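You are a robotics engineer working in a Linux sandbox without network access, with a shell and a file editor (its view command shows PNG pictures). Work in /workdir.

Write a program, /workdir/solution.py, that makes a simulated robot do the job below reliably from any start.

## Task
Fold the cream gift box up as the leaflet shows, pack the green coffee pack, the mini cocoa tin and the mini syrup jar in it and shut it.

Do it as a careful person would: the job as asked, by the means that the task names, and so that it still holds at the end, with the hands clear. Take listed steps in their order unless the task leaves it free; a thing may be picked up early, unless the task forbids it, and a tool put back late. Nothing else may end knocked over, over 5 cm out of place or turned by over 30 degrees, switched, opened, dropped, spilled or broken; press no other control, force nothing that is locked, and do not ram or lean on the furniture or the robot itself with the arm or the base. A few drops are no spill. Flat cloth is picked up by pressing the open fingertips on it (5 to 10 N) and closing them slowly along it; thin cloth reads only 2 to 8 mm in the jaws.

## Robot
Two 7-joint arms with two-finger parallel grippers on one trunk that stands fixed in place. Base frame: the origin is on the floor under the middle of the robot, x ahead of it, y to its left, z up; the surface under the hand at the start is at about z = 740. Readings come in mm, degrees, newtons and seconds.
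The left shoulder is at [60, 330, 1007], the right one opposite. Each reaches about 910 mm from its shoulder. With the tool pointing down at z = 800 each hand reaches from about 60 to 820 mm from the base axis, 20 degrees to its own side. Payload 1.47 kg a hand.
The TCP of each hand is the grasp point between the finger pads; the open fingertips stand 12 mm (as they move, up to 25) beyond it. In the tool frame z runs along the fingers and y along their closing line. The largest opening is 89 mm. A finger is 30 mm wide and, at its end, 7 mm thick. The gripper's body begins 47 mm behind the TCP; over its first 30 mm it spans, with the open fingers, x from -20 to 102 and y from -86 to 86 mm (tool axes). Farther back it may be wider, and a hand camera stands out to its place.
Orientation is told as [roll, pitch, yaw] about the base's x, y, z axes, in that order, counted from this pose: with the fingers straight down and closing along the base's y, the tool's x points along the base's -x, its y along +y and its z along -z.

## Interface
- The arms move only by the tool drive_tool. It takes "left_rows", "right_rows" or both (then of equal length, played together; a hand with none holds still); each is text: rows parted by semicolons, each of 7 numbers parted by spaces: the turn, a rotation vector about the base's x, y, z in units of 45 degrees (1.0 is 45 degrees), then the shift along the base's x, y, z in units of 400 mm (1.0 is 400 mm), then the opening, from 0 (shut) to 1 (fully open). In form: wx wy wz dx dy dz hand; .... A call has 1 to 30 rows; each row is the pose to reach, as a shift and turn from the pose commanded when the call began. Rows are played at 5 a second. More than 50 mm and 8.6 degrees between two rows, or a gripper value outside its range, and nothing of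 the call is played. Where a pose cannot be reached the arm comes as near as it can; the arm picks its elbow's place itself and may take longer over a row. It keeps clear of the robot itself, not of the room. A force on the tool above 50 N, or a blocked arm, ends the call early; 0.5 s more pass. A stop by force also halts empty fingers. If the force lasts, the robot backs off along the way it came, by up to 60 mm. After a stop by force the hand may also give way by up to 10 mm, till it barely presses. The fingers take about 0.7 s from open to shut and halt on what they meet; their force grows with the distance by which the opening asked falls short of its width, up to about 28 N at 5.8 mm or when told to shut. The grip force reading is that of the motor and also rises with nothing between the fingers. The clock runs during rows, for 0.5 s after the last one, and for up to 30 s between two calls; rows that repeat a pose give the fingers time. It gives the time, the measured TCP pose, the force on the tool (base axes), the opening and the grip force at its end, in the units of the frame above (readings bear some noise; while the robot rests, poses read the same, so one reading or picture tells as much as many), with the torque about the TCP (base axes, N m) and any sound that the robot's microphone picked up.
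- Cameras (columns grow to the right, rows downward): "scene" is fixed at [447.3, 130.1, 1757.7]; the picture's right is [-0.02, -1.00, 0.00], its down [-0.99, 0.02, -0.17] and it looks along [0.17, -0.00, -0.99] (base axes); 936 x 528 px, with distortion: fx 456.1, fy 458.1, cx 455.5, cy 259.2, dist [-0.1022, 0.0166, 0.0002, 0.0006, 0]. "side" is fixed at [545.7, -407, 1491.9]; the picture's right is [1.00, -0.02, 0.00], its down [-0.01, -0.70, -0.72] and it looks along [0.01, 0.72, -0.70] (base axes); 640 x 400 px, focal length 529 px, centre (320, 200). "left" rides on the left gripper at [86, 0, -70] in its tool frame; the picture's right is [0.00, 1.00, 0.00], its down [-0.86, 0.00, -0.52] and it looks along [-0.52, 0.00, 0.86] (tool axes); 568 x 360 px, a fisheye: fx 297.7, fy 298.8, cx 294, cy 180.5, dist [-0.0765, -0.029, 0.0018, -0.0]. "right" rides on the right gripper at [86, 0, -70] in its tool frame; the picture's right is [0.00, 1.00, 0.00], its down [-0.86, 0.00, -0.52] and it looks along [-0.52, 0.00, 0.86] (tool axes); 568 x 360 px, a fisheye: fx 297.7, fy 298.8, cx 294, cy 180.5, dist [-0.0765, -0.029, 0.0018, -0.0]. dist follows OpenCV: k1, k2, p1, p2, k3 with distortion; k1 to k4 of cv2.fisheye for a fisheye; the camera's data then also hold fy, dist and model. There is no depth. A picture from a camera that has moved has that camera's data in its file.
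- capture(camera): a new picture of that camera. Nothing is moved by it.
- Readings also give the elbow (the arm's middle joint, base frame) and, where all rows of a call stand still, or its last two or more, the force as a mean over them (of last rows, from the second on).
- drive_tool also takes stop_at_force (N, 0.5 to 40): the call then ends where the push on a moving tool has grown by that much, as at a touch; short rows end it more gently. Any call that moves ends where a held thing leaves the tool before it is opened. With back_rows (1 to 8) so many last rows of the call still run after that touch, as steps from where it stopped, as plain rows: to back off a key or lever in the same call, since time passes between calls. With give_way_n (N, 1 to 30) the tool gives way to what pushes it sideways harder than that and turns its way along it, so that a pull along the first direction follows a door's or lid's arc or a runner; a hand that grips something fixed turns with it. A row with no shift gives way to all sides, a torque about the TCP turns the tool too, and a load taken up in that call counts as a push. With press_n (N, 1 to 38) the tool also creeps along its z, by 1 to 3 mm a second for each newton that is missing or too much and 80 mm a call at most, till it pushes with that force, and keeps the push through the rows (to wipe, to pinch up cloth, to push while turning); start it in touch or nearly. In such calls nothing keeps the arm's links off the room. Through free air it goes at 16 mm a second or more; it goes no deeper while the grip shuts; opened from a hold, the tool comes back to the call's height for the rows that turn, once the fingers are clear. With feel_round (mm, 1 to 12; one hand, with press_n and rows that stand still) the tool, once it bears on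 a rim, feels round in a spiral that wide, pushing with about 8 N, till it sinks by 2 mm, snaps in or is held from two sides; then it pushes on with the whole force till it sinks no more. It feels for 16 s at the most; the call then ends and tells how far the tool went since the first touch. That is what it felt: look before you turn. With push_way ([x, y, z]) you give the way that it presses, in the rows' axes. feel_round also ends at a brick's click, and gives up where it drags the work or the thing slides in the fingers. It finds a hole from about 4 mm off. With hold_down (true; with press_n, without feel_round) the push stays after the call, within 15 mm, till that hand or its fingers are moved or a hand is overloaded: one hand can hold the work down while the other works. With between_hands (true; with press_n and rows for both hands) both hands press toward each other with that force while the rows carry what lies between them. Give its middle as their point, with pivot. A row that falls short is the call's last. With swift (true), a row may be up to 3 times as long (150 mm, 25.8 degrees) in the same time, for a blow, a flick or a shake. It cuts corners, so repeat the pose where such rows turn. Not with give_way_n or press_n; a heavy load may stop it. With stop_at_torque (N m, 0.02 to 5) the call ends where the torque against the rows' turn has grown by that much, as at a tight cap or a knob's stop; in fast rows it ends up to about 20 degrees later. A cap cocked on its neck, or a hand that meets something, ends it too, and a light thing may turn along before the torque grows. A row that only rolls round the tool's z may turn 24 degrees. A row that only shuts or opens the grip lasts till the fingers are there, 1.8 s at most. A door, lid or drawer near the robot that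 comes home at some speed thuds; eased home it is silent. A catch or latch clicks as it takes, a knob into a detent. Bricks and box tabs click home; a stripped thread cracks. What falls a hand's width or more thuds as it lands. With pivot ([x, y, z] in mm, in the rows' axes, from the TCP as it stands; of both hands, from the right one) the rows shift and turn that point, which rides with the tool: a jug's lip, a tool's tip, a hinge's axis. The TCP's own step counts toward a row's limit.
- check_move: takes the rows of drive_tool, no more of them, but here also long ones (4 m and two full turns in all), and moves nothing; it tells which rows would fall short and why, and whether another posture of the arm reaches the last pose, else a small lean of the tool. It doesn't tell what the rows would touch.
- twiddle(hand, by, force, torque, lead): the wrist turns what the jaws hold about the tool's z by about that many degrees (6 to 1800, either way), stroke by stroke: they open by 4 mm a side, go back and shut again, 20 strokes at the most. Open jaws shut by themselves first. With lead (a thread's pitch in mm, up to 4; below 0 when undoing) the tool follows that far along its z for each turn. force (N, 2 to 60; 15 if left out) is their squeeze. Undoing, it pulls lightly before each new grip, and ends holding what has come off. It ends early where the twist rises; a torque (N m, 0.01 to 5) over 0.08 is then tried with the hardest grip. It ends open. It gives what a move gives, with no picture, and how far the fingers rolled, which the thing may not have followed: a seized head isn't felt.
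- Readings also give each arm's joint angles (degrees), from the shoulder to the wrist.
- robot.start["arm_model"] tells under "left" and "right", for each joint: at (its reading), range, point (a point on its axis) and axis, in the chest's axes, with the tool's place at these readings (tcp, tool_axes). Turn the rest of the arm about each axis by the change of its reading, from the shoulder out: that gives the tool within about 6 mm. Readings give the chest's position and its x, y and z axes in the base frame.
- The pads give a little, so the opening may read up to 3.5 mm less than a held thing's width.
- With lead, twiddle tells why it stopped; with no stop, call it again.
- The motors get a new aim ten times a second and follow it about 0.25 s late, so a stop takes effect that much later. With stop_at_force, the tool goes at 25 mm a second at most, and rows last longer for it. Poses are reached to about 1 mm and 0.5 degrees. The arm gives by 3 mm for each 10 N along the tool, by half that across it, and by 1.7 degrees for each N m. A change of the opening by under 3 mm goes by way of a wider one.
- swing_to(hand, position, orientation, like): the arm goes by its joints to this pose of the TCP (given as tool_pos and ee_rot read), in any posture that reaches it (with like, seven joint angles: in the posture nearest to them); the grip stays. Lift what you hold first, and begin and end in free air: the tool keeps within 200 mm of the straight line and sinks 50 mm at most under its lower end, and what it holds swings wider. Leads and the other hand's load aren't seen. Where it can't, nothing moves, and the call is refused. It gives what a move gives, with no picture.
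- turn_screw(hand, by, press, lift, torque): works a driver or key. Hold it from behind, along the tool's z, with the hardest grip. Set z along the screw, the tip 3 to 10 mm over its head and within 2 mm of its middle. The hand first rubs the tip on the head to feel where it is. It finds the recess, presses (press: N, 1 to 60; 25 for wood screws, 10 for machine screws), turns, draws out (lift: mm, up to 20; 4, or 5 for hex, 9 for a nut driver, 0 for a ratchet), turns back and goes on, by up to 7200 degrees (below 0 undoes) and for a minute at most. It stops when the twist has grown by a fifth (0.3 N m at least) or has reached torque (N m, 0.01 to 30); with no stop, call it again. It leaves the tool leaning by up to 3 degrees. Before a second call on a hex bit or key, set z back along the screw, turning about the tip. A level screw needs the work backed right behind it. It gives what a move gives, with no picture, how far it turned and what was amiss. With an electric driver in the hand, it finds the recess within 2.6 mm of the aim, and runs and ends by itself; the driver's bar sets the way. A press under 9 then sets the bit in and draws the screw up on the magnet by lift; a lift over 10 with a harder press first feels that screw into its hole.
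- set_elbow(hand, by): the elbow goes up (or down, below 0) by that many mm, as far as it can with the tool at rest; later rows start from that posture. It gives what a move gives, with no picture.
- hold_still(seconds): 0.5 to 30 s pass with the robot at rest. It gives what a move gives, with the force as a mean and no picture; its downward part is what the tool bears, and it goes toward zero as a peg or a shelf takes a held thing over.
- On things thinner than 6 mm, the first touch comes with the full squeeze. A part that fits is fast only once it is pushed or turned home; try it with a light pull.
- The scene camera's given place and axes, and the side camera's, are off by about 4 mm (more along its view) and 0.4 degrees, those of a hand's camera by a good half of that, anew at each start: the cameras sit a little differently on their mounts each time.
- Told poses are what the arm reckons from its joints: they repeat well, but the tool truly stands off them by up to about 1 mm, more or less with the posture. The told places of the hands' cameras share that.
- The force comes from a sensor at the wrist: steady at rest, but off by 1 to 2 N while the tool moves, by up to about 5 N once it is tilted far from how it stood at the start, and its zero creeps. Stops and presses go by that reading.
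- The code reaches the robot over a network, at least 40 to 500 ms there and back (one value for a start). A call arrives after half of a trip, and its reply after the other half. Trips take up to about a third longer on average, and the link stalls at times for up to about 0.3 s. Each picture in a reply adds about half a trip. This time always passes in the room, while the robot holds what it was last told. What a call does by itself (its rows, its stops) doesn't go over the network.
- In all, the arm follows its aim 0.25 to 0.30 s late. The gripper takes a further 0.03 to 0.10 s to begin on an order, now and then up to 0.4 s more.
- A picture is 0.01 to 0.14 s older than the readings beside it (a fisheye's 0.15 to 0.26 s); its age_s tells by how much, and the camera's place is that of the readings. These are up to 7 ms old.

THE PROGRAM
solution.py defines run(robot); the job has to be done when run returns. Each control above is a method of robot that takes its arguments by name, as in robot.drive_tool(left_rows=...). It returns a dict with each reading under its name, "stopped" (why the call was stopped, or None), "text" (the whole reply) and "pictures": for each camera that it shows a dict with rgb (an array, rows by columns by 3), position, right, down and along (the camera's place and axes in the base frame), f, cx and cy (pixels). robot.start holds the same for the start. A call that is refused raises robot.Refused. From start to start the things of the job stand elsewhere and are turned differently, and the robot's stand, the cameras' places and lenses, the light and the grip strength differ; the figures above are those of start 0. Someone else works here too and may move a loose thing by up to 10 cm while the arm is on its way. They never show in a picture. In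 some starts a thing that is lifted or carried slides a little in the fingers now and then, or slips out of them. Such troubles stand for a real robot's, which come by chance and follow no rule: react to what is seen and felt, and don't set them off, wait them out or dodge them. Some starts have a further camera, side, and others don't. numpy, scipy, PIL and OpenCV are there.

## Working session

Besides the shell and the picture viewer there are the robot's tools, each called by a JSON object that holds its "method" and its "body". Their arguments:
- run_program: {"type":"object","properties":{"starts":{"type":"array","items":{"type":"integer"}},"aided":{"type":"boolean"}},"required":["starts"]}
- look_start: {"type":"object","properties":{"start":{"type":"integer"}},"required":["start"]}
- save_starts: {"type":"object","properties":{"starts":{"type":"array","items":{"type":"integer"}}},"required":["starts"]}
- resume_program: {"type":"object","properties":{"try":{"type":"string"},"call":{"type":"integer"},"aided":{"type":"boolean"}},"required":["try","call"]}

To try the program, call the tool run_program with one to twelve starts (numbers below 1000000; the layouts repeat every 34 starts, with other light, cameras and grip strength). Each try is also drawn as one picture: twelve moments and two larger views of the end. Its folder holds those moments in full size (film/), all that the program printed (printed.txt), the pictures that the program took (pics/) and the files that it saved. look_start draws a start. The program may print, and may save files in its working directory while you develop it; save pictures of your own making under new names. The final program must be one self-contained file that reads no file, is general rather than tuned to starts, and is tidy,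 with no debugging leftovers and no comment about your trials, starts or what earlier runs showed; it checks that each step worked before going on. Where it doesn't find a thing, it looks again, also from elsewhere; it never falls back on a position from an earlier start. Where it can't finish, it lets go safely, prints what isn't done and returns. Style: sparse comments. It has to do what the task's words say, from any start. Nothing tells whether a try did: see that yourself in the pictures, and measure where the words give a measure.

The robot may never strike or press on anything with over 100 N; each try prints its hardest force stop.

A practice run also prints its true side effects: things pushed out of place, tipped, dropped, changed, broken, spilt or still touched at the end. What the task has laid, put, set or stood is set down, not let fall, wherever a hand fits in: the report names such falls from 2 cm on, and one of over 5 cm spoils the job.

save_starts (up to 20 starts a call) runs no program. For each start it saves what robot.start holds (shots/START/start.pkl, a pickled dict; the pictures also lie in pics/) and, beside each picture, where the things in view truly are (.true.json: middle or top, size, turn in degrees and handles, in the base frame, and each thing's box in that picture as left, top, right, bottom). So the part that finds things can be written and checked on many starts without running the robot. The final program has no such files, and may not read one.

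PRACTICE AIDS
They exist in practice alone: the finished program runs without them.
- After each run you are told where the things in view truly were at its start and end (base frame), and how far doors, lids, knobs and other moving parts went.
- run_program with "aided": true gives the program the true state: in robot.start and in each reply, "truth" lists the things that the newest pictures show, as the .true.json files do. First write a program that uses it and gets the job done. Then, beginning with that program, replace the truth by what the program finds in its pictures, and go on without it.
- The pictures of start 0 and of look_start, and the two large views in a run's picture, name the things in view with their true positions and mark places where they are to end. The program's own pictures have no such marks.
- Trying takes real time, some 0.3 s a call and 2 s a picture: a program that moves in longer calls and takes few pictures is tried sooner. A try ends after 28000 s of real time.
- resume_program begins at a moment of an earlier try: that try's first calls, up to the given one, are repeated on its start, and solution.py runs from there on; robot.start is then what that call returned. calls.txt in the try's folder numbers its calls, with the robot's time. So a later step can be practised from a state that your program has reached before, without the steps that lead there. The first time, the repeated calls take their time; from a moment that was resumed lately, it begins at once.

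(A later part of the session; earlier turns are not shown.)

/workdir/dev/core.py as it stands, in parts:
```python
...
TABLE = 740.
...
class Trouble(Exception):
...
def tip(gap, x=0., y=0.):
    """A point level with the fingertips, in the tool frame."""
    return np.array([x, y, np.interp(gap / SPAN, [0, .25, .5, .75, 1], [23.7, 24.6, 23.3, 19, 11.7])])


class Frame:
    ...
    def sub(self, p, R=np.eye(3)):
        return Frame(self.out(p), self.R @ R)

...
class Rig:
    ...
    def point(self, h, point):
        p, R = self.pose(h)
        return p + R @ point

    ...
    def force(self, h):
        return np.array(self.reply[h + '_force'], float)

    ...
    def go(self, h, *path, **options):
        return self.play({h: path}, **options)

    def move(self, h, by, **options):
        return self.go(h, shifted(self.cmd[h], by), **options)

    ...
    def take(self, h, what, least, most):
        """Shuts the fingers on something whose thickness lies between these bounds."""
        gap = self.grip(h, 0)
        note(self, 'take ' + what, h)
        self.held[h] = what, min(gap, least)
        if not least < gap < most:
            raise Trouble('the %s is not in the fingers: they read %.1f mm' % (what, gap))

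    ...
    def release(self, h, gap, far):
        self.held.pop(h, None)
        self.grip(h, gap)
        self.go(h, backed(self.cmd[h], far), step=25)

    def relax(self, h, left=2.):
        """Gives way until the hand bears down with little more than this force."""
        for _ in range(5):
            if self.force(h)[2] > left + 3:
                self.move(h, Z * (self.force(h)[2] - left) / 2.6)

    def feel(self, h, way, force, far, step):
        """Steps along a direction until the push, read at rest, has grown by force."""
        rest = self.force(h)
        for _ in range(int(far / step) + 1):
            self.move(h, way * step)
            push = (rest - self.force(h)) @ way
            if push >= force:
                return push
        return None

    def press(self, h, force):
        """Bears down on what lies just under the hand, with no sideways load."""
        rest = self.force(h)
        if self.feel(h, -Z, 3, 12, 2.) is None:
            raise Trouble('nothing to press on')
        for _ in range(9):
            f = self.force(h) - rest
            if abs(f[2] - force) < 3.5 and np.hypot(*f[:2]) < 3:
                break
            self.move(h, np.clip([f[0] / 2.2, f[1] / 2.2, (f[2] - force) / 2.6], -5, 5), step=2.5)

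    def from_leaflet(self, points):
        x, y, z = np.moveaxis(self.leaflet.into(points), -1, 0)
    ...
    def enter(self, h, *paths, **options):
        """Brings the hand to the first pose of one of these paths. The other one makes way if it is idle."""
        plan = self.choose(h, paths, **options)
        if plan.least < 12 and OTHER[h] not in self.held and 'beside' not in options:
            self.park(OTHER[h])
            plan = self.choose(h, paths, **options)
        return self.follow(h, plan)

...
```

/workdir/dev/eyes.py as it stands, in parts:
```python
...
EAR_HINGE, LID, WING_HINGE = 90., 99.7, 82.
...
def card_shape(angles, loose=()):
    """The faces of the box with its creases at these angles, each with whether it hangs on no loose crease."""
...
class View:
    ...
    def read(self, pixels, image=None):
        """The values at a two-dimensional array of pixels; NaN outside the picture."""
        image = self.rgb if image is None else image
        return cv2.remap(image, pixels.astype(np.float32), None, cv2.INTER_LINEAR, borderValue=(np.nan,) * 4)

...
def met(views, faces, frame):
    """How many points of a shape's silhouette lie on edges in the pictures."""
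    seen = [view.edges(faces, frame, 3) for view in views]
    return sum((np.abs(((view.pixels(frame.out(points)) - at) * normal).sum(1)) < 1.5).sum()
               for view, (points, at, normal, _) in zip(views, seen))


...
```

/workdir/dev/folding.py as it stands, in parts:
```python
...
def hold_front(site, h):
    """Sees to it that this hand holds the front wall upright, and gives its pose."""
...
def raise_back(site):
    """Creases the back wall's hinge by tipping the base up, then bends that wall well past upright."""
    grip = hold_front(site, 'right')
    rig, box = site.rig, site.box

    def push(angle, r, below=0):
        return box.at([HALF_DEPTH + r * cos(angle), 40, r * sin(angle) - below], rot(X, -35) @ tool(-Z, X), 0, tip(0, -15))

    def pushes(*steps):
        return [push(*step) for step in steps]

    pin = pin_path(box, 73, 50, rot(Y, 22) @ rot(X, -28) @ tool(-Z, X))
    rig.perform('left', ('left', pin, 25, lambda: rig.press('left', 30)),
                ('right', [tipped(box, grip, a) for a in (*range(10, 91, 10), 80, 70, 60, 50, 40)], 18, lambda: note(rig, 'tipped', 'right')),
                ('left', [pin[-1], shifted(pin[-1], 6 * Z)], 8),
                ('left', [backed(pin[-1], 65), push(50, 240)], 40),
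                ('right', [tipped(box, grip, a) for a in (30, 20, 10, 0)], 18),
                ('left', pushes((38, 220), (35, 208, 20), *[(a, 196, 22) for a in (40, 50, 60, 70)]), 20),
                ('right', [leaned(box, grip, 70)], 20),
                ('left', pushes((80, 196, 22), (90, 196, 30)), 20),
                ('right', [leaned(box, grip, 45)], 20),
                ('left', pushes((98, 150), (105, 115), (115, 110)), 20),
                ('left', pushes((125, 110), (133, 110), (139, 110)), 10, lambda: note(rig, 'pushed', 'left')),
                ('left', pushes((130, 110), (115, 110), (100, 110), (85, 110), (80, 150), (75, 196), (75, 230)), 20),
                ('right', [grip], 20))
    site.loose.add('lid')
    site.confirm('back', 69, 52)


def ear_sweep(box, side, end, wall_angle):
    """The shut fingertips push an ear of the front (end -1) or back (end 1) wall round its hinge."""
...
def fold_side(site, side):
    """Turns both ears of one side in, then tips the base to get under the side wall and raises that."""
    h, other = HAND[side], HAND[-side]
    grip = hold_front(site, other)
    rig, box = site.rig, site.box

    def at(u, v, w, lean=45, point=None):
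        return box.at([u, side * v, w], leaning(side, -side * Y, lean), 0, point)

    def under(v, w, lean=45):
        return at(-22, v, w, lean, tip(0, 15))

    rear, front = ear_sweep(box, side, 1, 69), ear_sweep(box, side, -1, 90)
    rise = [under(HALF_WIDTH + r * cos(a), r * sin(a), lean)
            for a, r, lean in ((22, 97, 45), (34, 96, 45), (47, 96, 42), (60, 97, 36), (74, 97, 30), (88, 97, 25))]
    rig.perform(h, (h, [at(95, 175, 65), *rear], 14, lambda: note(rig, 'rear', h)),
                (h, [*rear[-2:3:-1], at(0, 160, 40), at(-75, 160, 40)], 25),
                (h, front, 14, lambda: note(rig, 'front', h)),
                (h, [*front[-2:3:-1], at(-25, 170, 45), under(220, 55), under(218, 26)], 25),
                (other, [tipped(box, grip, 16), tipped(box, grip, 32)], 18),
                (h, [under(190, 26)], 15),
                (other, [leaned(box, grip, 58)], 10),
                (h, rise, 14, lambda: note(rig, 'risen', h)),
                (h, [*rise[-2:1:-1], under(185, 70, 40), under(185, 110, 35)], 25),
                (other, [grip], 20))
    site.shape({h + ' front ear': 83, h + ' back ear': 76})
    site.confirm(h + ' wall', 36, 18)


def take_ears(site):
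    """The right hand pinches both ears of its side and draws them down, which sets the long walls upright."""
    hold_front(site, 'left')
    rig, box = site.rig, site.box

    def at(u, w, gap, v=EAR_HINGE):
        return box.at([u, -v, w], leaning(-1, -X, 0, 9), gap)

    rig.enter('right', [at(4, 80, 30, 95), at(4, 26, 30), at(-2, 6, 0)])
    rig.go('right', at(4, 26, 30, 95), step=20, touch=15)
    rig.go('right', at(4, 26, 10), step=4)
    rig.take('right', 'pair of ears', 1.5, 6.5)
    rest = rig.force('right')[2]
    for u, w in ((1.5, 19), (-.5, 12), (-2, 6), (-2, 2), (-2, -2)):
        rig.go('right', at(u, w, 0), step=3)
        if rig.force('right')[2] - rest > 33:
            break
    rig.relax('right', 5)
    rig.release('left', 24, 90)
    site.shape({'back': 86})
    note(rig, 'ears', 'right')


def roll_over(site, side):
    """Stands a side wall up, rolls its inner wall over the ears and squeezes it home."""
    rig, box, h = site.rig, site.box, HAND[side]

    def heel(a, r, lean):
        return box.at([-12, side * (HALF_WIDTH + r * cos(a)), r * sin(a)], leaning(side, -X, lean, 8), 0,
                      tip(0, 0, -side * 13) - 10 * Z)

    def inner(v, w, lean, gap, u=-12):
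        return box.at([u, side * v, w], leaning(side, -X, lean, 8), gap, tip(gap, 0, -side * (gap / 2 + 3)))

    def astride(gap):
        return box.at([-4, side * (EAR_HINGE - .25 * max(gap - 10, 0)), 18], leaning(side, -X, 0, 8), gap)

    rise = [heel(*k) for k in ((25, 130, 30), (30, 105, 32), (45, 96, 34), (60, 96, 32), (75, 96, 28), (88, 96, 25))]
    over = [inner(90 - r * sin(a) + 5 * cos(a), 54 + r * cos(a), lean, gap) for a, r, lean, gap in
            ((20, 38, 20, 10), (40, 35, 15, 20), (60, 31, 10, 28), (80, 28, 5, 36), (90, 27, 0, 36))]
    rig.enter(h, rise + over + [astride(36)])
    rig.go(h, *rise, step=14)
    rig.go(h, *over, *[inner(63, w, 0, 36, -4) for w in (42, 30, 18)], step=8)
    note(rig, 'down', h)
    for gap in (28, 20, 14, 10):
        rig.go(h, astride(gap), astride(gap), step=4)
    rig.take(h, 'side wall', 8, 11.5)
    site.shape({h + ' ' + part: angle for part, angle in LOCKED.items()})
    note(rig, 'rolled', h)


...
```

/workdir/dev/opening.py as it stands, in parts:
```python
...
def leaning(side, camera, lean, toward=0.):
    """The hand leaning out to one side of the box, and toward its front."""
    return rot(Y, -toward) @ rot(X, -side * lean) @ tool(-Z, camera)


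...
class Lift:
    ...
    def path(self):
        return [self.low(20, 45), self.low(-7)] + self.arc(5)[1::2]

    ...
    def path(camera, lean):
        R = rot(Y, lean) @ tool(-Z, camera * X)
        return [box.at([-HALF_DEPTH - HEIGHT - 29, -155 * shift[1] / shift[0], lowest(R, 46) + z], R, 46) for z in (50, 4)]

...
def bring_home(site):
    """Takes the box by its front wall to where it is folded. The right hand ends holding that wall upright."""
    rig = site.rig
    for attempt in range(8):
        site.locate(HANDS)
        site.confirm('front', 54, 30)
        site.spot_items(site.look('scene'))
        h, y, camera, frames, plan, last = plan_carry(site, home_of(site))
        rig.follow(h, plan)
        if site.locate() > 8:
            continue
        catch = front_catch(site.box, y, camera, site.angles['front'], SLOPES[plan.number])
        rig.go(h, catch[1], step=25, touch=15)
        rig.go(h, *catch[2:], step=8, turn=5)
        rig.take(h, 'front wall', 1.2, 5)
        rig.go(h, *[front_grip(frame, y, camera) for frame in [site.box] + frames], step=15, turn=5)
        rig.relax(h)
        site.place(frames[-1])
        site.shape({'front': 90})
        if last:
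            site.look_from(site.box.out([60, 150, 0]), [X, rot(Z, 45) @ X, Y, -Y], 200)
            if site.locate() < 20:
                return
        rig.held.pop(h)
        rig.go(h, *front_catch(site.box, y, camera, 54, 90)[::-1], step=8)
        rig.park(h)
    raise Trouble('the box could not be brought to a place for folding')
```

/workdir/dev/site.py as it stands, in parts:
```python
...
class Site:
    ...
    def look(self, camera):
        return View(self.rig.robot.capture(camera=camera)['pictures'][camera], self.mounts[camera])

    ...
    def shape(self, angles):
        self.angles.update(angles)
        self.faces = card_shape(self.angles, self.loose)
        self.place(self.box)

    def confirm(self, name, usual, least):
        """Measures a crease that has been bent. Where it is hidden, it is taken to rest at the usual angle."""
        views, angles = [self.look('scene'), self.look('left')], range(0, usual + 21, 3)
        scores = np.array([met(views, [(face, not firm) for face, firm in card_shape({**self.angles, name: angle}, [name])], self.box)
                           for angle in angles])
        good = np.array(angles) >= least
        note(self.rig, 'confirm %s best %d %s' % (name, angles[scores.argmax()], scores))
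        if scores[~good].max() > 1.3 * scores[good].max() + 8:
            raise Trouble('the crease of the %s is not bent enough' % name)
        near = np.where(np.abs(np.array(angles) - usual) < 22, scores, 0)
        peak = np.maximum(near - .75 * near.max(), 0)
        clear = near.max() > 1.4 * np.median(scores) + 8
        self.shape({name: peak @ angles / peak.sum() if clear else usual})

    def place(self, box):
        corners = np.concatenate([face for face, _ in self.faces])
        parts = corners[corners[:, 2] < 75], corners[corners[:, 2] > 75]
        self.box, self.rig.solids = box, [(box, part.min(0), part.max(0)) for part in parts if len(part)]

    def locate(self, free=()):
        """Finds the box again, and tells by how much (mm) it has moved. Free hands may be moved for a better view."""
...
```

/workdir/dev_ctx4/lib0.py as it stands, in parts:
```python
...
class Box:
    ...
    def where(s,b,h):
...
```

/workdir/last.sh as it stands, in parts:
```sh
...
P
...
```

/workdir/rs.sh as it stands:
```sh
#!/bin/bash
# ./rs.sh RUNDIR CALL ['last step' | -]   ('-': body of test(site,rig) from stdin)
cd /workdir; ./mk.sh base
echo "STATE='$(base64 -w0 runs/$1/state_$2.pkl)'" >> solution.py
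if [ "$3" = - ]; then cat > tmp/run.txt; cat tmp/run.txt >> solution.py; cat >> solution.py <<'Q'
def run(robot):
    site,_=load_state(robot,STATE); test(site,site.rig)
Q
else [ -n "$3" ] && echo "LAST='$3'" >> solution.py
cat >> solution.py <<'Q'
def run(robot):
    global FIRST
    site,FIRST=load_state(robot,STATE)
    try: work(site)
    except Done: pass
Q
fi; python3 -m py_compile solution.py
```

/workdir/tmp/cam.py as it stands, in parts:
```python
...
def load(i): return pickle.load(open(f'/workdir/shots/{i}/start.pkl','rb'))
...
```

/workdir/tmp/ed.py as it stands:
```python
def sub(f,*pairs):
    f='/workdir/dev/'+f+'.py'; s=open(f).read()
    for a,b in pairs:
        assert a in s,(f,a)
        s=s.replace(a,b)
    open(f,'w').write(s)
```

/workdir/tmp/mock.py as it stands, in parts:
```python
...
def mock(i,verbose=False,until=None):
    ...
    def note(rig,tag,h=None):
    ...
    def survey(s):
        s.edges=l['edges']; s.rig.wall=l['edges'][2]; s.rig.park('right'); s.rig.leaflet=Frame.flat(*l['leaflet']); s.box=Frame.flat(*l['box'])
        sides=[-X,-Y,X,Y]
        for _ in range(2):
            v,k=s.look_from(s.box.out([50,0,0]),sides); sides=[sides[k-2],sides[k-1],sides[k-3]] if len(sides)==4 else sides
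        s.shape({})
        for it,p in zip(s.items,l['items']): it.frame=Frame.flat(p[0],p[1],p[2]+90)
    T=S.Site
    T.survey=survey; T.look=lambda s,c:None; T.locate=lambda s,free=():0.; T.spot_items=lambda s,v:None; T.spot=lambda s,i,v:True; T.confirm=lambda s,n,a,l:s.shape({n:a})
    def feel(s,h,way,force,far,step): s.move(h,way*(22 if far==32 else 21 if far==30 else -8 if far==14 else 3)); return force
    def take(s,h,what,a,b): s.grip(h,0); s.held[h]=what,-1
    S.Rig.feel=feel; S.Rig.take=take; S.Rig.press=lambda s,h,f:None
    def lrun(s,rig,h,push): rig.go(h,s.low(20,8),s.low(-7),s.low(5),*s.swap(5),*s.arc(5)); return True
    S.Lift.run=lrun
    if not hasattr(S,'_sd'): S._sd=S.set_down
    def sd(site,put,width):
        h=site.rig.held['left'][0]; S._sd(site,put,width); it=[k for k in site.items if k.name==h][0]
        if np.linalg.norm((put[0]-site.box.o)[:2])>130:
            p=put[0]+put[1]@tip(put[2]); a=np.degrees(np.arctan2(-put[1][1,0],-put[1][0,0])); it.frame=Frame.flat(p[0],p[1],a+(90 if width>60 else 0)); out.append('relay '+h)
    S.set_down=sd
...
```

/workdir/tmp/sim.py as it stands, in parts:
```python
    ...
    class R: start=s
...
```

```bash
cd /workdir; W=220 ./last.sh a b c d
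```

```text
049_start8
locate [463.3  17.1] 0.6 share 0.48/0.47 c135 t237 F=90 B=59 Lfe=84 Lbe=72 Lo=35 Rfe=84 Rbe~85 Ro=36 box[464, 16, 742] 0 t0
plan 0 least 45 R c135 t237 F[-0.2  0.2 -0.4] gap0.0 F=90 B=59 Lfe=84 Lbe=72 Lo=35 Rfe=84 Rbe~85 Ro=36 box[464, 16, 742] 0 t0
   . R [  3.5 -94.9  79.4] c136 t242 F[-0.1  0.1  0. ] gap30.0 F=90 B~59 Lfe=84 Lbe=72 Lo=35 Rfe=84 Rbe=74 Ro=36 box[464, 16, 742] 0 t0
   . R [  8.4 -95.5  25.7] c137 t245 F[-0.3  0.2  0. ] gap30.0 F=90 B~59 Lfe=84 Lbe=72 Lo=35 Rfe=84 Rbe=74 Ro=36 box[464, 16, 742] 0 t0
   . R [  8.  -90.1  25.7] c139 t247 F[-0.3 -0.1  0.1] gap9.1 F=90 B~59 Lfe=84 Lbe=72 Lo=35 Rfe=87 Rbe=87 Ro=36 box[464, 16, 741] 1 t0
   . R [  7.9 -90.2  26. ] c140 t248 F[0. 0. 0.] gap3.0 F=90 B~59 Lfe=84 Lbe=72 Lo=35 Rfe=91 Rbe=91 Ro=36 box[464, 16, 742] 1 t0
take pair of ears R c140 t248 F[0. 0. 0.] gap3.0 F=90 B~59 Lfe=84 Lbe=72 Lo=35 Rfe=91 Rbe=91 Ro=36 box[464, 16, 742] 1 t0
   . R [  8.  -89.7  25.9] c142 t249 F[ 0.7 -1.7  6.3] gap3.0 F=90 B~59 Lfe=84 Lbe=72 Lo=35 Rfe=92 Rbe=92 Ro=36 box[464, 16, 741] 1 t0
drag c143 t249 F=90 B~59 Lfe=84 Lbe=72 Lo=35 Rfe=92 Rbe=92 Ro=36 box[464, 16, 741] 1 t0
   . R [  7.9 -89.3  25.6] c144 t250 F[-2.  -1.9 13.7] gap3.0 F=90 B~59 Lfe=84 Lbe=72 Lo=35 Rfe=92 Rbe=92 Ro=36 box[464, 16, 741] 1 t0
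drag c145 t250 F=90 B~59 Lfe=84 Lbe=72 Lo=35 Rfe=92 Rbe=92 Ro=36 box[464, 16, 741] 1 t0
   . R [  7.9 -89.   25.5] c146 t251 F[-1.4 -1.3 17.9] gap3.0 F=90 B~59 Lfe=84 Lbe=72 Lo=35 Rfe=92 Rbe=92 Ro=36 box[464, 16, 741] 1 t0
drag c147 t251 F=90 B~59 Lfe=84 Lbe=72 Lo=35 Rfe=92 Rbe=92 Ro=36 box[464, 16, 741] 1 t0
   . R [  8.  -89.   25.3] c148 t253 F[-2.2 -0.9 24.2] gap3.0 F=90 B~59 Lfe=85 Lbe=72 Lo=35 Rfe=92 Rbe=92 Ro=36 box[464, 16, 741] 1 t0
drag c149 t253 F=90 B~59 Lfe=85 Lbe=72 Lo=35 Rfe=92 Rbe=92 Ro=36 box[464, 16, 741] 1 t0
   . R [  7.7 -88.1  24.7] c150 t254 F[-3.3 -1.3 29.6] gap3.4 F=91 B~59 Lfe=85 Lbe=72 Lo=35 Rfe=93 Rbe=93 Ro=36 box[464, 16, 741] 1 t0
drag c151 t254 F=91 B~59 Lfe=85 Lbe=72 Lo=35 Rfe=93 Rbe=93 Ro=36 box[464, 16, 741] 1 t0
   . R [  6.7 -89.2  21.4] c152 t255 F[-2.8 -1.9 31.8] gap3.0 F=91 B~59 Lfe=86 Lbe=72 Lo=35 Rfe=92 Rbe=92 Ro=36 box[464, 17, 741] 1 t0
drag c153 t255 F=91 B~59 Lfe=86 Lbe=72 Lo=35 Rfe=92 Rbe=92 Ro=36 box[464, 17, 741] 1 t0
   . R [  6.1 -90.3  18.2] c154 t256 F[-1.6 -1.1 32.1] gap3.0 F=92 B~59 Lfe=87 Lbe=72 Lo=35 Rfe=91 Rbe=91 Ro=36 box[464, 17, 741] 1 t0
drag c155 t256 F=92 B~59 Lfe=87 Lbe=72 Lo=35 Rfe=91 Rbe=91 Ro=36 box[464, 17, 741] 1 t0
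   . R [  4.9 -90.7  14.1] c156 t257 F[-1.  -0.3 32. ] gap3.0 F=93 B~59 Lfe=87 Lbe=72 Lo=35 Rfe=90 Rbe=90 Ro=36 box[464, 17, 741] 1 t0
drag c157 t257 F=93 B~59 Lfe=87 Lbe=72 Lo=35 Rfe=90 Rbe=90 Ro=36 box[464, 17, 741] 1 t0
   . R [  3.9 -91.6  12.9] c159 t258 F[ 3.8  3.5 10.3] gap3.0 F=92 B~59 Lfe=87 Lbe=72 Lo=35 Rfe=89 Rbe=89 Ro=36 box[462, 16, 742] 1 t0
   . R [  4.1 -91.7  12.9] c160 t259 F[2.8 3.2 8.7] gap3.0 F=92 B~59 Lfe=87 Lbe=72 Lo=35 Rfe=88 Rbe=89 Ro=36 box[462, 15, 742] 0 t0
   . R [  3.9 -91.8  13. ] c161 t260 F[2.9 2.8 6. ] gap3.0 F=92 B~59 Lfe=87 Lbe=72 Lo=35 Rfe=88 Rbe=89 Ro=36 box[462, 15, 742] 0 t0
   . L [-46.7  61.5  15.3] c162 t261 F[0.3 0.1 0.2] gap23.9 F=92 B~59 Lfe=87 Lbe=72 Lo=35 Rfe=89 Rbe=89 Ro=36 box[460, 14, 742] 0 t0
   . L [-46.8  73.7 105.5] c163 t262 F[ 0.1 -0.1  0. ] gap23.9 F=92 B=76 Lfe=87 Lbe~72 Lo~35 Rfe=89 Rbe=89 Ro=36 box[459, 14, 742] 0 t0
free c164 t262 F=92 B=76 Lfe=87 Lbe~72 Lo~35 Rfe=89 Rbe=89 Ro=36 box[459, 14, 742] 0 t0
confirm back best 78 [ 1  1  1  2  3  3  1  1  4  2  1  1  2  0  0  2  2  2  2  2  2  2  4  6  5  9 42 21  6  4  5  3  5 11  5  3] c166 t262 F=92 B=76 Lfe=87 Lbe~72 Lo~35 Rfe=89 Rbe=89 Ro=36 box[459, 14, 742] 0 t0
    if scores[~good].max() > 1.3 * scores[good].max() + 8:
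       ~~~~~~~~~~~~~~~~~^^
    return umr_maximum(a, axis, None, out, keepdims, initial, where)
ValueError: zero-size array to reduction operation maximum which has no identity
```

View /workdir/tmp/a.png

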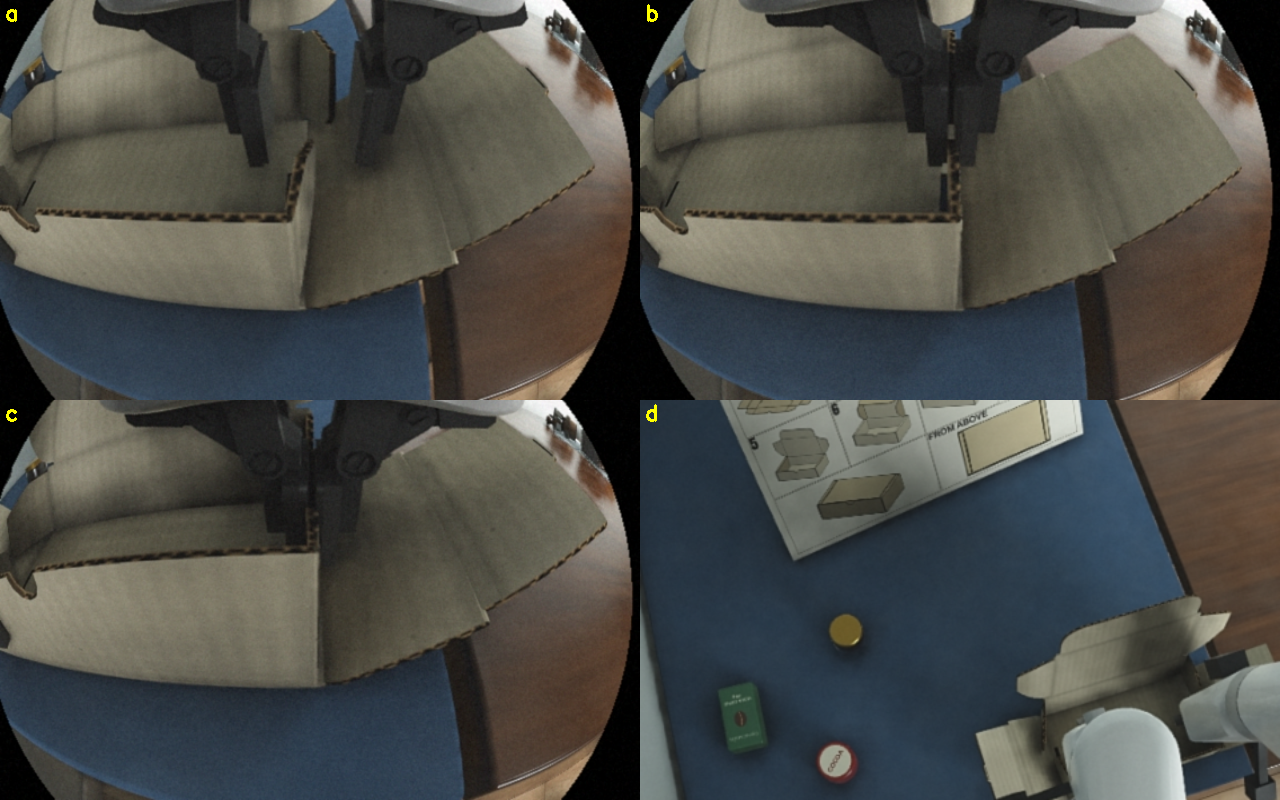

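```bash
cd /workdir; python3 - <<'E'
import sys; sys.path.insert(0,'/workdir/tmp')
from ed import sub
s=open('/workdir/dev/site.py').read()
a=s.index('    def confirm'); b=s.index('    def place')
sub('site',(s[a:b],'''    def gauge(self, name, usual):
        """Measures the angle of a crease. Where it is hidden, it is taken to be the usual one."""
        views, angles = [self.look('scene'), self.look('left')], np.arange(0, usual + 21, 3)
        scores = np.array([met(views, [(face, not firm) for face, firm in card_shape({**self.angles, name: angle}, [name])], self.box)
                           for angle in angles])
        best = np.where(np.abs(angles - usual) > 15, (scores - 8) / 1.3, scores).argmax()
        peak = np.maximum(scores - .7 * scores[best], 0) * (np.abs(angles - angles[best]) < 7)
        self.shape({name: peak @ angles / peak.sum() if scores[best] > 1.4 * np.median(scores) + 8 else usual})
        note(self.rig, 'gauge %s %.0f (%d/%d)' % (name, self.angles[name], scores[best], np.median(scores)))
        return self.angles[name]

    def confirm(self, name, usual, least):
        if self.gauge(name, usual) < least:
            raise Trouble('the crease of the %s is not bent enough' % name)

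'''))
s=open('/workdir/dev/core.py').read()
a=s.index('    def relax'); b=s.index('    def feel')
sub('core',(s[a:b],'''    def bear(self, h, force, rest=0.):
        """Gives way, or pushes on, until the hand bears down with this force and has no sideways load."""
        for _ in range(9):
            f = self.force(h) - rest
            if abs(f[2] - force) < 3.5 and np.hypot(*f[:2]) < 2.5:
                break
            self.move(h, np.clip([f[0] / 2.2, f[1] / 2.2, (f[2] - force) / 2.6], -5, 5), step=2.5)

'''),
('''        for _ in range(9):
            f = self.force(h) - rest
            if abs(f[2] - force) < 3.5 and np.hypot(*f[:2]) < 3:
                break
            self.move(h, np.clip([f[0] / 2.2, f[1] / 2.2, (f[2] - force) / 2.6], -5, 5), step=2.5)

    def from_leaflet''','''        self.bear(h, force, rest)

    def from_leaflet'''),
('''        """Bears down on what lies just under the hand, with no sideways load."""\n''','''        """Bears down on what lies just under the hand."""\n'''))
sub('opening',("rig.relax(h)","rig.bear(h, 2)"))
s=open('/workdir/dev/folding.py').read()
a=s.index('def take_ears'); b=s.index('def roll_over')
sub('folding',(s[a:b],'''def take_ears(site):
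    """The right hand pinches both ears of its side and draws the back one down, which sets its wall upright."""
    hold_front(site, 'left')
    rig = site.rig

    def at(u, w, gap, v=EAR_HINGE):
        return site.box.at([u, -v, w], leaning(-1, -X, 0, 9), gap)

    for attempt in range(3):
        site.locate()
        rig.enter('right', [at(7, 80, 30, 96), at(7, 26, 30), at(0, 0, 0)])
        rig.go('right', at(7, 27, 30, 96), step=20, touch=15)
        rest = rig.force('right')
        rig.go('right', at(7, 27, 10), step=4)
        rig.take('right', 'pair of ears', 1.5, 6.5)
        floor = max(7, 27 - .75 * (90 - site.angles['back']))
        for _ in range(14):
            f = site.box.R.T @ (rig.force('right') - rest)
            if rig.point('right', tip(0))[2] < TABLE + floor + 1 or f[2] > 42:
                break
            rig.move('right', site.box.R @ [-1 + f[0] / 5, np.clip(f[1] / 2, -2, 2), -5 if f[2] < 22 else -2.5], step=3)
        rig.bear('right', 5, rest)
        note(rig, 'ears', 'right')
        if site.gauge('back', 86) > 80:
            rig.release('left', 24, 90)
            site.locate()
            return site.confirm('front', 90, 80)
        rig.release('right', 30, 70)
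        site.gauge('back', 68)
    raise Trouble('the back wall could not be drawn upright')


'''),
("pushes((125, 110), (133, 110), (139, 110)), 10","pushes((125, 110), (135, 110), (143, 110), (148, 110)), 8"),
("site.confirm('back', 69, 52)","site.confirm('back', 68, 52)"),
("ear_sweep(box, side, 1, 69)","ear_sweep(box, side, 1, site.angles['back'])"),
("((25, 130, 30), (30, 105, 32), (45, 96, 34)","((14, 130, 20), (18, 102, 24), (30, 98, 30), (45, 96, 34)"),
("    grip = hold_front(site, other)\n    rig, box","    grip = hold_front(site, other)\n    site.locate()\n    rig, box"),
)
E
sed -i 's/T.confirm=lambda s,n,a,l:s.shape({n:a})/T.gauge=lambda s,n,a:(s.shape({n:a}),a)[1]/; s/S.Rig.press=lambda s,h,f:None/S.Rig.press=S.Rig.bear=lambda *a:None/' tmp/mock.py
./rs.sh 048_start8 53
```

```text
(no output)
```

{"method": "resume_program", "body": {"try": "048_start8", "call": 53, "aided": true}}

```text
start 8: the program ran to its end; ended at 344 s after 159 calls; force stops 4, the hardest at 68 N; side effects: gift right side is still touched; gift right roll is still touched; gift right inner is still touched; gift left side is still touched; gift left inner is still touched; picture: runs/050_start8/film.png
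truly, at the start (base frame, mm): cream gift box middle [552.0, 104.0, 741.0], turned -81.0 degrees; green coffee pack middle [606.0, 448.0, 756.0], turned 88.0 degrees; cream gift box inside top [556.0, 105.0, 743.0], turned -81.0 degrees; mini cocoa tin middle [523.0, 353.0, 758.0], turned -46.0 degrees; mini syrup jar middle [669.0, 302.0, 760.0], turned 159.0 degrees; cream gift box right front ear middle [494.0, -18.0, 741.0], turned to -0.0 degrees (shut 90.0, open 0.0); cream gift box right wall top middle [574.0, -42.0, 741.0], turned to -0.0 degrees (shut 90.0, open 0.0); cream gift box right outer wall middle [570.0, -14.0, 741.0], turned to -0.0 degrees (shut 90.0, open 0.0); cream gift box right inner wall middle [578.0, -70.0, 741.0], turned to 0.0 degrees (shut 90.0, open 0.0); cream gift box front wall middle [476.0, 93.0, 741.0], turned to 0.0 degrees (shut 90.0, open 0.0); cream gift box right back ear middle [643.0, 4.0, 741.0], turned to 0.0 degrees (shut 90.0, open 0.0); cream gift box back wall middle [628.0, 115.0, 741.0], turned to -0.0 degrees (shut 90.0, open 0.0); cream gift box left inner wall middle [526.0, 278.0, 741.0], turned to 0.0 degrees (shut 90.0, open 0.0); cream gift box left front ear middle [461.0, 204.0, 741.0], turned to -0.0 degrees (shut 90.0, open 0.0); cream gift box left wall top middle [530.0, 250.0, 741.0], turned to -0.0 degrees (shut 90.0, open 0.0); cream gift box left outer wall middle [534.0, 222.0, 741.0], turned to -0.0 degrees (shut 90.0, open 0.0)
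truly, at the end (base frame, mm): cream gift box middle [395.0, 98.0, 897.0], turned -96.0 degrees; green coffee pack middle [606.0, 448.0, 756.0], turned 88.0 degrees; cream gift box inside top [399.0, 98.0, 897.0], turned -96.0 degrees; mini cocoa tin middle [523.0, 353.0, 758.0], turned -46.0 degrees; mini syrup jar middle [669.0, 302.0, 760.0], turned 159.0 degrees; cream gift box left wall top middle [420.0, 161.0, 977.0], turned to 61.9 degrees (shut 90.0, open 0.0); cream gift box right wall top middle [403.0, -5.0, 909.0], turned to 59.8 degrees (shut 90.0, open 0.0); cream gift box left inner wall middle [412.0, 167.0, 955.0], turned to 117.8 degrees (shut 90.0, open 0.0); cream gift box left outer wall middle [412.0, 174.0, 954.0], turned to 90.4 degrees (shut 90.0, open 0.0); cream gift box left front ear middle [381.0, 169.0, 966.0], turned to 89.9 degrees (shut 90.0, open 0.0); cream gift box right inner wall middle [396.0, 7.0, 890.0], turned to 119.6 degrees (shut 90.0, open 0.0); cream gift box right outer wall middle [395.0, 3.0, 884.0], turned to 90.5 degrees (shut 90.0, open 0.0); cream gift box left back ear middle [443.0, 172.0, 944.0], turned to 89.8 degrees (shut 90.0, open 0.0); cream gift box right back ear middle [426.0, 6.0, 876.0], turned to 90.0 degrees (shut 90.0, open 0.0); cream gift box right front ear middle [364.0, 4.0, 898.0], turned to 90.0 degrees (shut 90.0, open 0.0); cream gift box right lid wing middle [480.0, -31.0, 925.0], turned to 0.1 degrees (shut 90.0, open 0.0)
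truly, parts that move: cream gift box right front ear turns from 90 (shut) to 0 (open) degrees: -0 at the start, -0 to 156.1 on the way, 90 at the end; cream gift box right wall top turns from 90 (shut) to 0 (open) degrees: -0 at the start, -0 to 80 on the way, 59.8 at the end; cream gift box right outer wall turns from 90 (shut) to 0 (open) degrees: -0 at the start, -0 to 90.5 on the way, 90.5 at the end; cream gift box right inner wall turns from 90 (shut) to 0 (open) degrees: 0 at the start, 0 to 121.3 on the way, 119.6 at the end; cream gift box front wall turns from 90 (shut) to 0 (open) degrees: 0 at the start, 0 to 92.6 on the way, 81.2 at the end; cream gift box right back ear turns from 90 (shut) to 0 (open) degrees: 0 at the start, -0.8 to 147.2 on the way, 90 at the end; cream gift box back wall turns from 90 (shut) to 0 (open) degrees: -0 at the start, -0 to 139.7 on the way, 84.7 at the end; cream gift box left inner wall turns from 90 (shut) to 0 (open) degrees: 0 at the start, 0 to 120.1 on the way, 117.8 at the end
```

```bash
cd /workdir; cat > lg.sh <<'E'
#!/bin/bash
# ./lg.sh [run prefix] [from pattern]: compact log
cd /workdir/runs; d=$(ls -d ${1:-[0-9]}* | sort -n | tail -1); echo $d
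grep -v "swing \(left\|right\)${X:+\|$X}" $d/log.txt | sed -n "/${2:-.}/,\$p" | sed -E '/^(plan|==|spot)/s/ (F\[|[A-Za-z]+[=~]|box\[).*//; s/ [A-Za-z]+~-?[0-9]+//g' | cut -c1-${W:-200}; tail -3 $d/printed.txt
E
chmod +x lg.sh; ./lg.sh
```

```text
050_start8
== raise the back wall c53 t88
locate [553.4 105.5] 10.6 share 0.90/0.90 c55 t88 F=56 box[554, 105, 742] 10 t0
gauge front 56 (83/10) c57 t88 F=56 box[554, 105, 742] 10 t0
spot coffee pack [602.7 448.7] -1 1.00 c58 t88
spot cocoa tin [521.1 353.1] -2 1.00 c58 t88
spot syrup jar [667.1 303.7] 11 0.65 c58 t88
plan 0 least 38 swing R c58 t88
locate [553.4 105.5] 10.6 share 0.90/0.90 c63 t96 F=56 box[554, 105, 742] 10 t0
take front wall R c66 t104 F[-0.5  0.5  0.3] gap2.7 F=60 box[554, 105, 742] 11 t0
plan 0 least 53 L c67 t108
locate [465.6  15.6] 0.4 share 0.51/0.51 c71 t111 F=90 box[466, 16, 741] 0 t0
plan 0 least 42 L c71 t111
tipped R c83 t127 F[ 1.7  2.3 -1.2] gap2.7 F=50 B=39 box[478, 16, 775] 0 t40
pushed L c92 t144 F[ 7.9  0.  18.8] gap0.0 F=44 B=140 lid=4 tuck=-4 Lbe=-5 box[465, 17, 741] 1 t0
gauge back 65 (82/6) c96 t150 F=90 B=66 box[466, 15, 742] 0 t0
== turn in the left ears c96 t150
locate [465.5  15. ] 0.3 share 0.59/0.59 c98 t150 F=89 B=66 box[466, 15, 742] 0 t0
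plan 0 least 37 swing L c98 t150
rear L c102 t163 F[-0.8  0.8  1.4] gap0.0 F=90 B=64 Lbe=145 box[467, 15, 742] 0 t0
front L c104 t169 F[ 1.2  0.9 -0.3] gap0.0 F=90 B=63 Lfe=153 Lbe=74 box[466, 15, 741] 0 t0
risen L c109 t180 F[-0.1  0.6  0.5] gap0.0 F=58 Lfe=85 Lbe=86 Lo=83 Lt=7 Li=6 box[467, 15, 742] 0 t0
gauge left wall 38 (122/48) c113 t184 F=90 B=62 Lfe=84 Lo=36 box[466, 16, 741] 0 t0
== turn in the right ears c113 t184
plan 0 least 11 swing L c113 t184
take front wall L c118 t198 F[ 0.5 -0.5 -0.1] gap2.7 F=90 B=62 Lfe=84 Lbe=74 Lo=36 box[465, 16, 741] 0 t0
locate [464.5  16.1] 0.1 share 0.43/0.45 c122 t202 F=89 B=62 Lfe=83 Lbe=74 Lo=36 box[466, 16, 742] 0 t0
plan 0 least 21 swing R c122 t202
rear R c126 t217 F[-1.4 -1.2  0.2] gap0.0 F=89 B=64 Lfe=83 Lbe=73 Lo=36 Rbe=147 box[466, 16, 742] 1 t1
front R c128 t224 F[ 0.5 -0.3 -0.6] gap0.0 F=89 Lfe=83 Lbe=73 Lo=35 Rfe=156 Rbe=75 box[465, 16, 742] 0 t0
risen R c133 t234 F[-0.3 -1.  -0.5] gap0.0 F=57 Lfe=79 Lbe=73 Lo=35 Rfe=86 Rbe=86 Ro=83 Rt=8 Ri=7 box[465, 16, 742] 0 t1
gauge right wall 36 (22/15) c137 t239 F=90 B=62 Lfe=84 Lbe=73 Lo=34 Rfe=84 Ro=38 box[465, 16, 742] 0 t0
== lock the left wall c137 t239
locate [464.4  16.6] 0.1 share 0.51/0.49 c139 t239 F=90 B=62 Lfe=84 Lbe=73 Lo=34 Rfe=84 Ro=38 box[465, 16, 742] 0 t0
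plan 0 least 25 R c139 t239
take pair of ears R c143 t249 F[-0.2 -0.8  0. ] gap3.0 F=90 Lfe=84 Lbe=73 Lo=34 Rfe=92 Rbe=92 Ro=37 box[465, 16, 742] 0 t0
ears R c159 t264 F[1.1 0.9 7.1] gap3.0 F=91 Lfe=85 Lbe=73 Lo=28 Rfe=90 Rbe=90 Ro=32 box[464, 15, 742] 0 t0
gauge back 87 (37/2) c161 t264 F=91 Lfe=85 Lbe=73 Lo=28 Rfe=90 Rbe=90 Ro=32 box[464, 15, 742] 0 t0
locate [462.6  17.1] 0.3 share 0.35/0.33 c165 t268 F=91 B=85 Lfe=85 Rfe=90 Rbe=90 Ro=32 box[463, 15, 742] 0 t0
gauge front 91 (58/2) c167 t268 F=91 B=85 Lfe=85 Rfe=90 Rbe=90 Ro=32 box[463, 15, 742] 0 t0
plan 0 least 30 swing L c167 t268
down L c172 t283 F[-0.3 -2.   1.3] gap36.5 Lfe=89 Lbe=90 Lo=89 Lt=96 Li=57 Rfe=90 Rbe=90 Ro=32 box[464, 14, 741] 0 t0
take side wall L c177 t290 F[-2.1 -1.6  0. ] gap9.5 Lfe=90 Lbe=90 Lo=90 Lt=71 Li=110 Rfe=89 Rbe=89 Ro=30 box[464, 17, 742] 0 t0
rolled L c177 t290 F[-2.1 -1.6  0. ] gap9.5 Lfe=90 Lbe=90 Lo=90 Lt=71 Li=110 Rfe=89 Rbe=89 Ro=30 box[464, 17, 742] 0 t0
== lock the right wall c177 t290
plan 0 least 38 swing R c179 t293
down R c184 t306 F[-0.2  0.8  2.3] gap36.5 Lfe=90 Lbe=90 Lo=90 Lt=71 Li=109 Rfe=90 Rbe=90 Ro=90 Rt=79 Ri=71 box[466, 16, 742] 1 t0
take side wall R c189 t313 F[-0.4 -0.8  0. ] gap9.1 Lfe=90 Lbe=90 Lo=90 Lt=71 Li=109 Rfe=90 Rbe=90 Ro=90 Rt=70 Ri=110 box[466, 17, 742] 0 t0
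rolled R c189 t313 F[-0.4 -0.8  0. ] gap9.1 Lfe=90 Lbe=90 Lo=90 Lt=71 Li=109 Rfe=90 Rbe=90 Ro=90 Rt=70 Ri=110 box[466, 17, 742] 0 t0
== seat the side walls c193 t318
plan 0 least 41 R c193 t318
rim at 65.4 R c202 t328 F[-12.   -9.2  31.8] gap9.5 F=81 Lfe=90 Lbe=89 Lo=90 Lt=73 Li=106 Rfe=90 Rbe=90 Ro=90 Rt=66 Ri=113 box[444, 22, 776] 2 t41
Trouble in the step "seat the side walls": the right wall did not seat
plan 0 least 30 swing L c205 t333
   ! call 207 stopped (left hand): the force on the tool passed its limit at 59 N (the readings are from {}
While moving away: a swing was stopped: stopped (left hand): the force on the tool passed its limit at 59 N (the readings are from after the stop); the commanded pose is now the measured one
== seat the side walls c207 t337
plan 0 least 41 R c207 t337
Trouble in the step "seat the side walls": a move was stopped: the hand fell short
plan 0 least 30 swing L c208 t338
   ! call 209 stopped in row 2 (right hand): the force on the tool passed its limit at 57 N (the reading {}
While moving away: a move was stopped: stopped in row 2 (right hand): the force on the tool passed its limit at 57 N (the readings are from after the stop); the commanded pose is now the measured one
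== seat the side walls c209 t339
plan 0 least 41 R c209 t339
   ! call 211 stopped in row 2 (right hand): the force on the tool passed its limit at 52 N (the reading {}
Trouble in the step "seat the side walls": a move was stopped: stopped in row 2 (right hand): the force on the tool passed its limit at 52 N (the readings are from after the stop); the commanded pose 
plan 2 least 3 L c211 t342
   ! call 212 stopped in row 5 (right hand): the force on the tool passed its limit at 68 N (the reading {}
While moving away: a move was stopped: stopped in row 5 (right hand): the force on the tool passed its limit at 68 N (the readings are from after the stop); the commanded pose is now the measured one
Not done: seat the side walls, pack the coffee pack, pack the cocoa tin, pack the syrup jar, bend the tuck flap, fold the right wing, fold the left wing, shut the lid, check the lid
```

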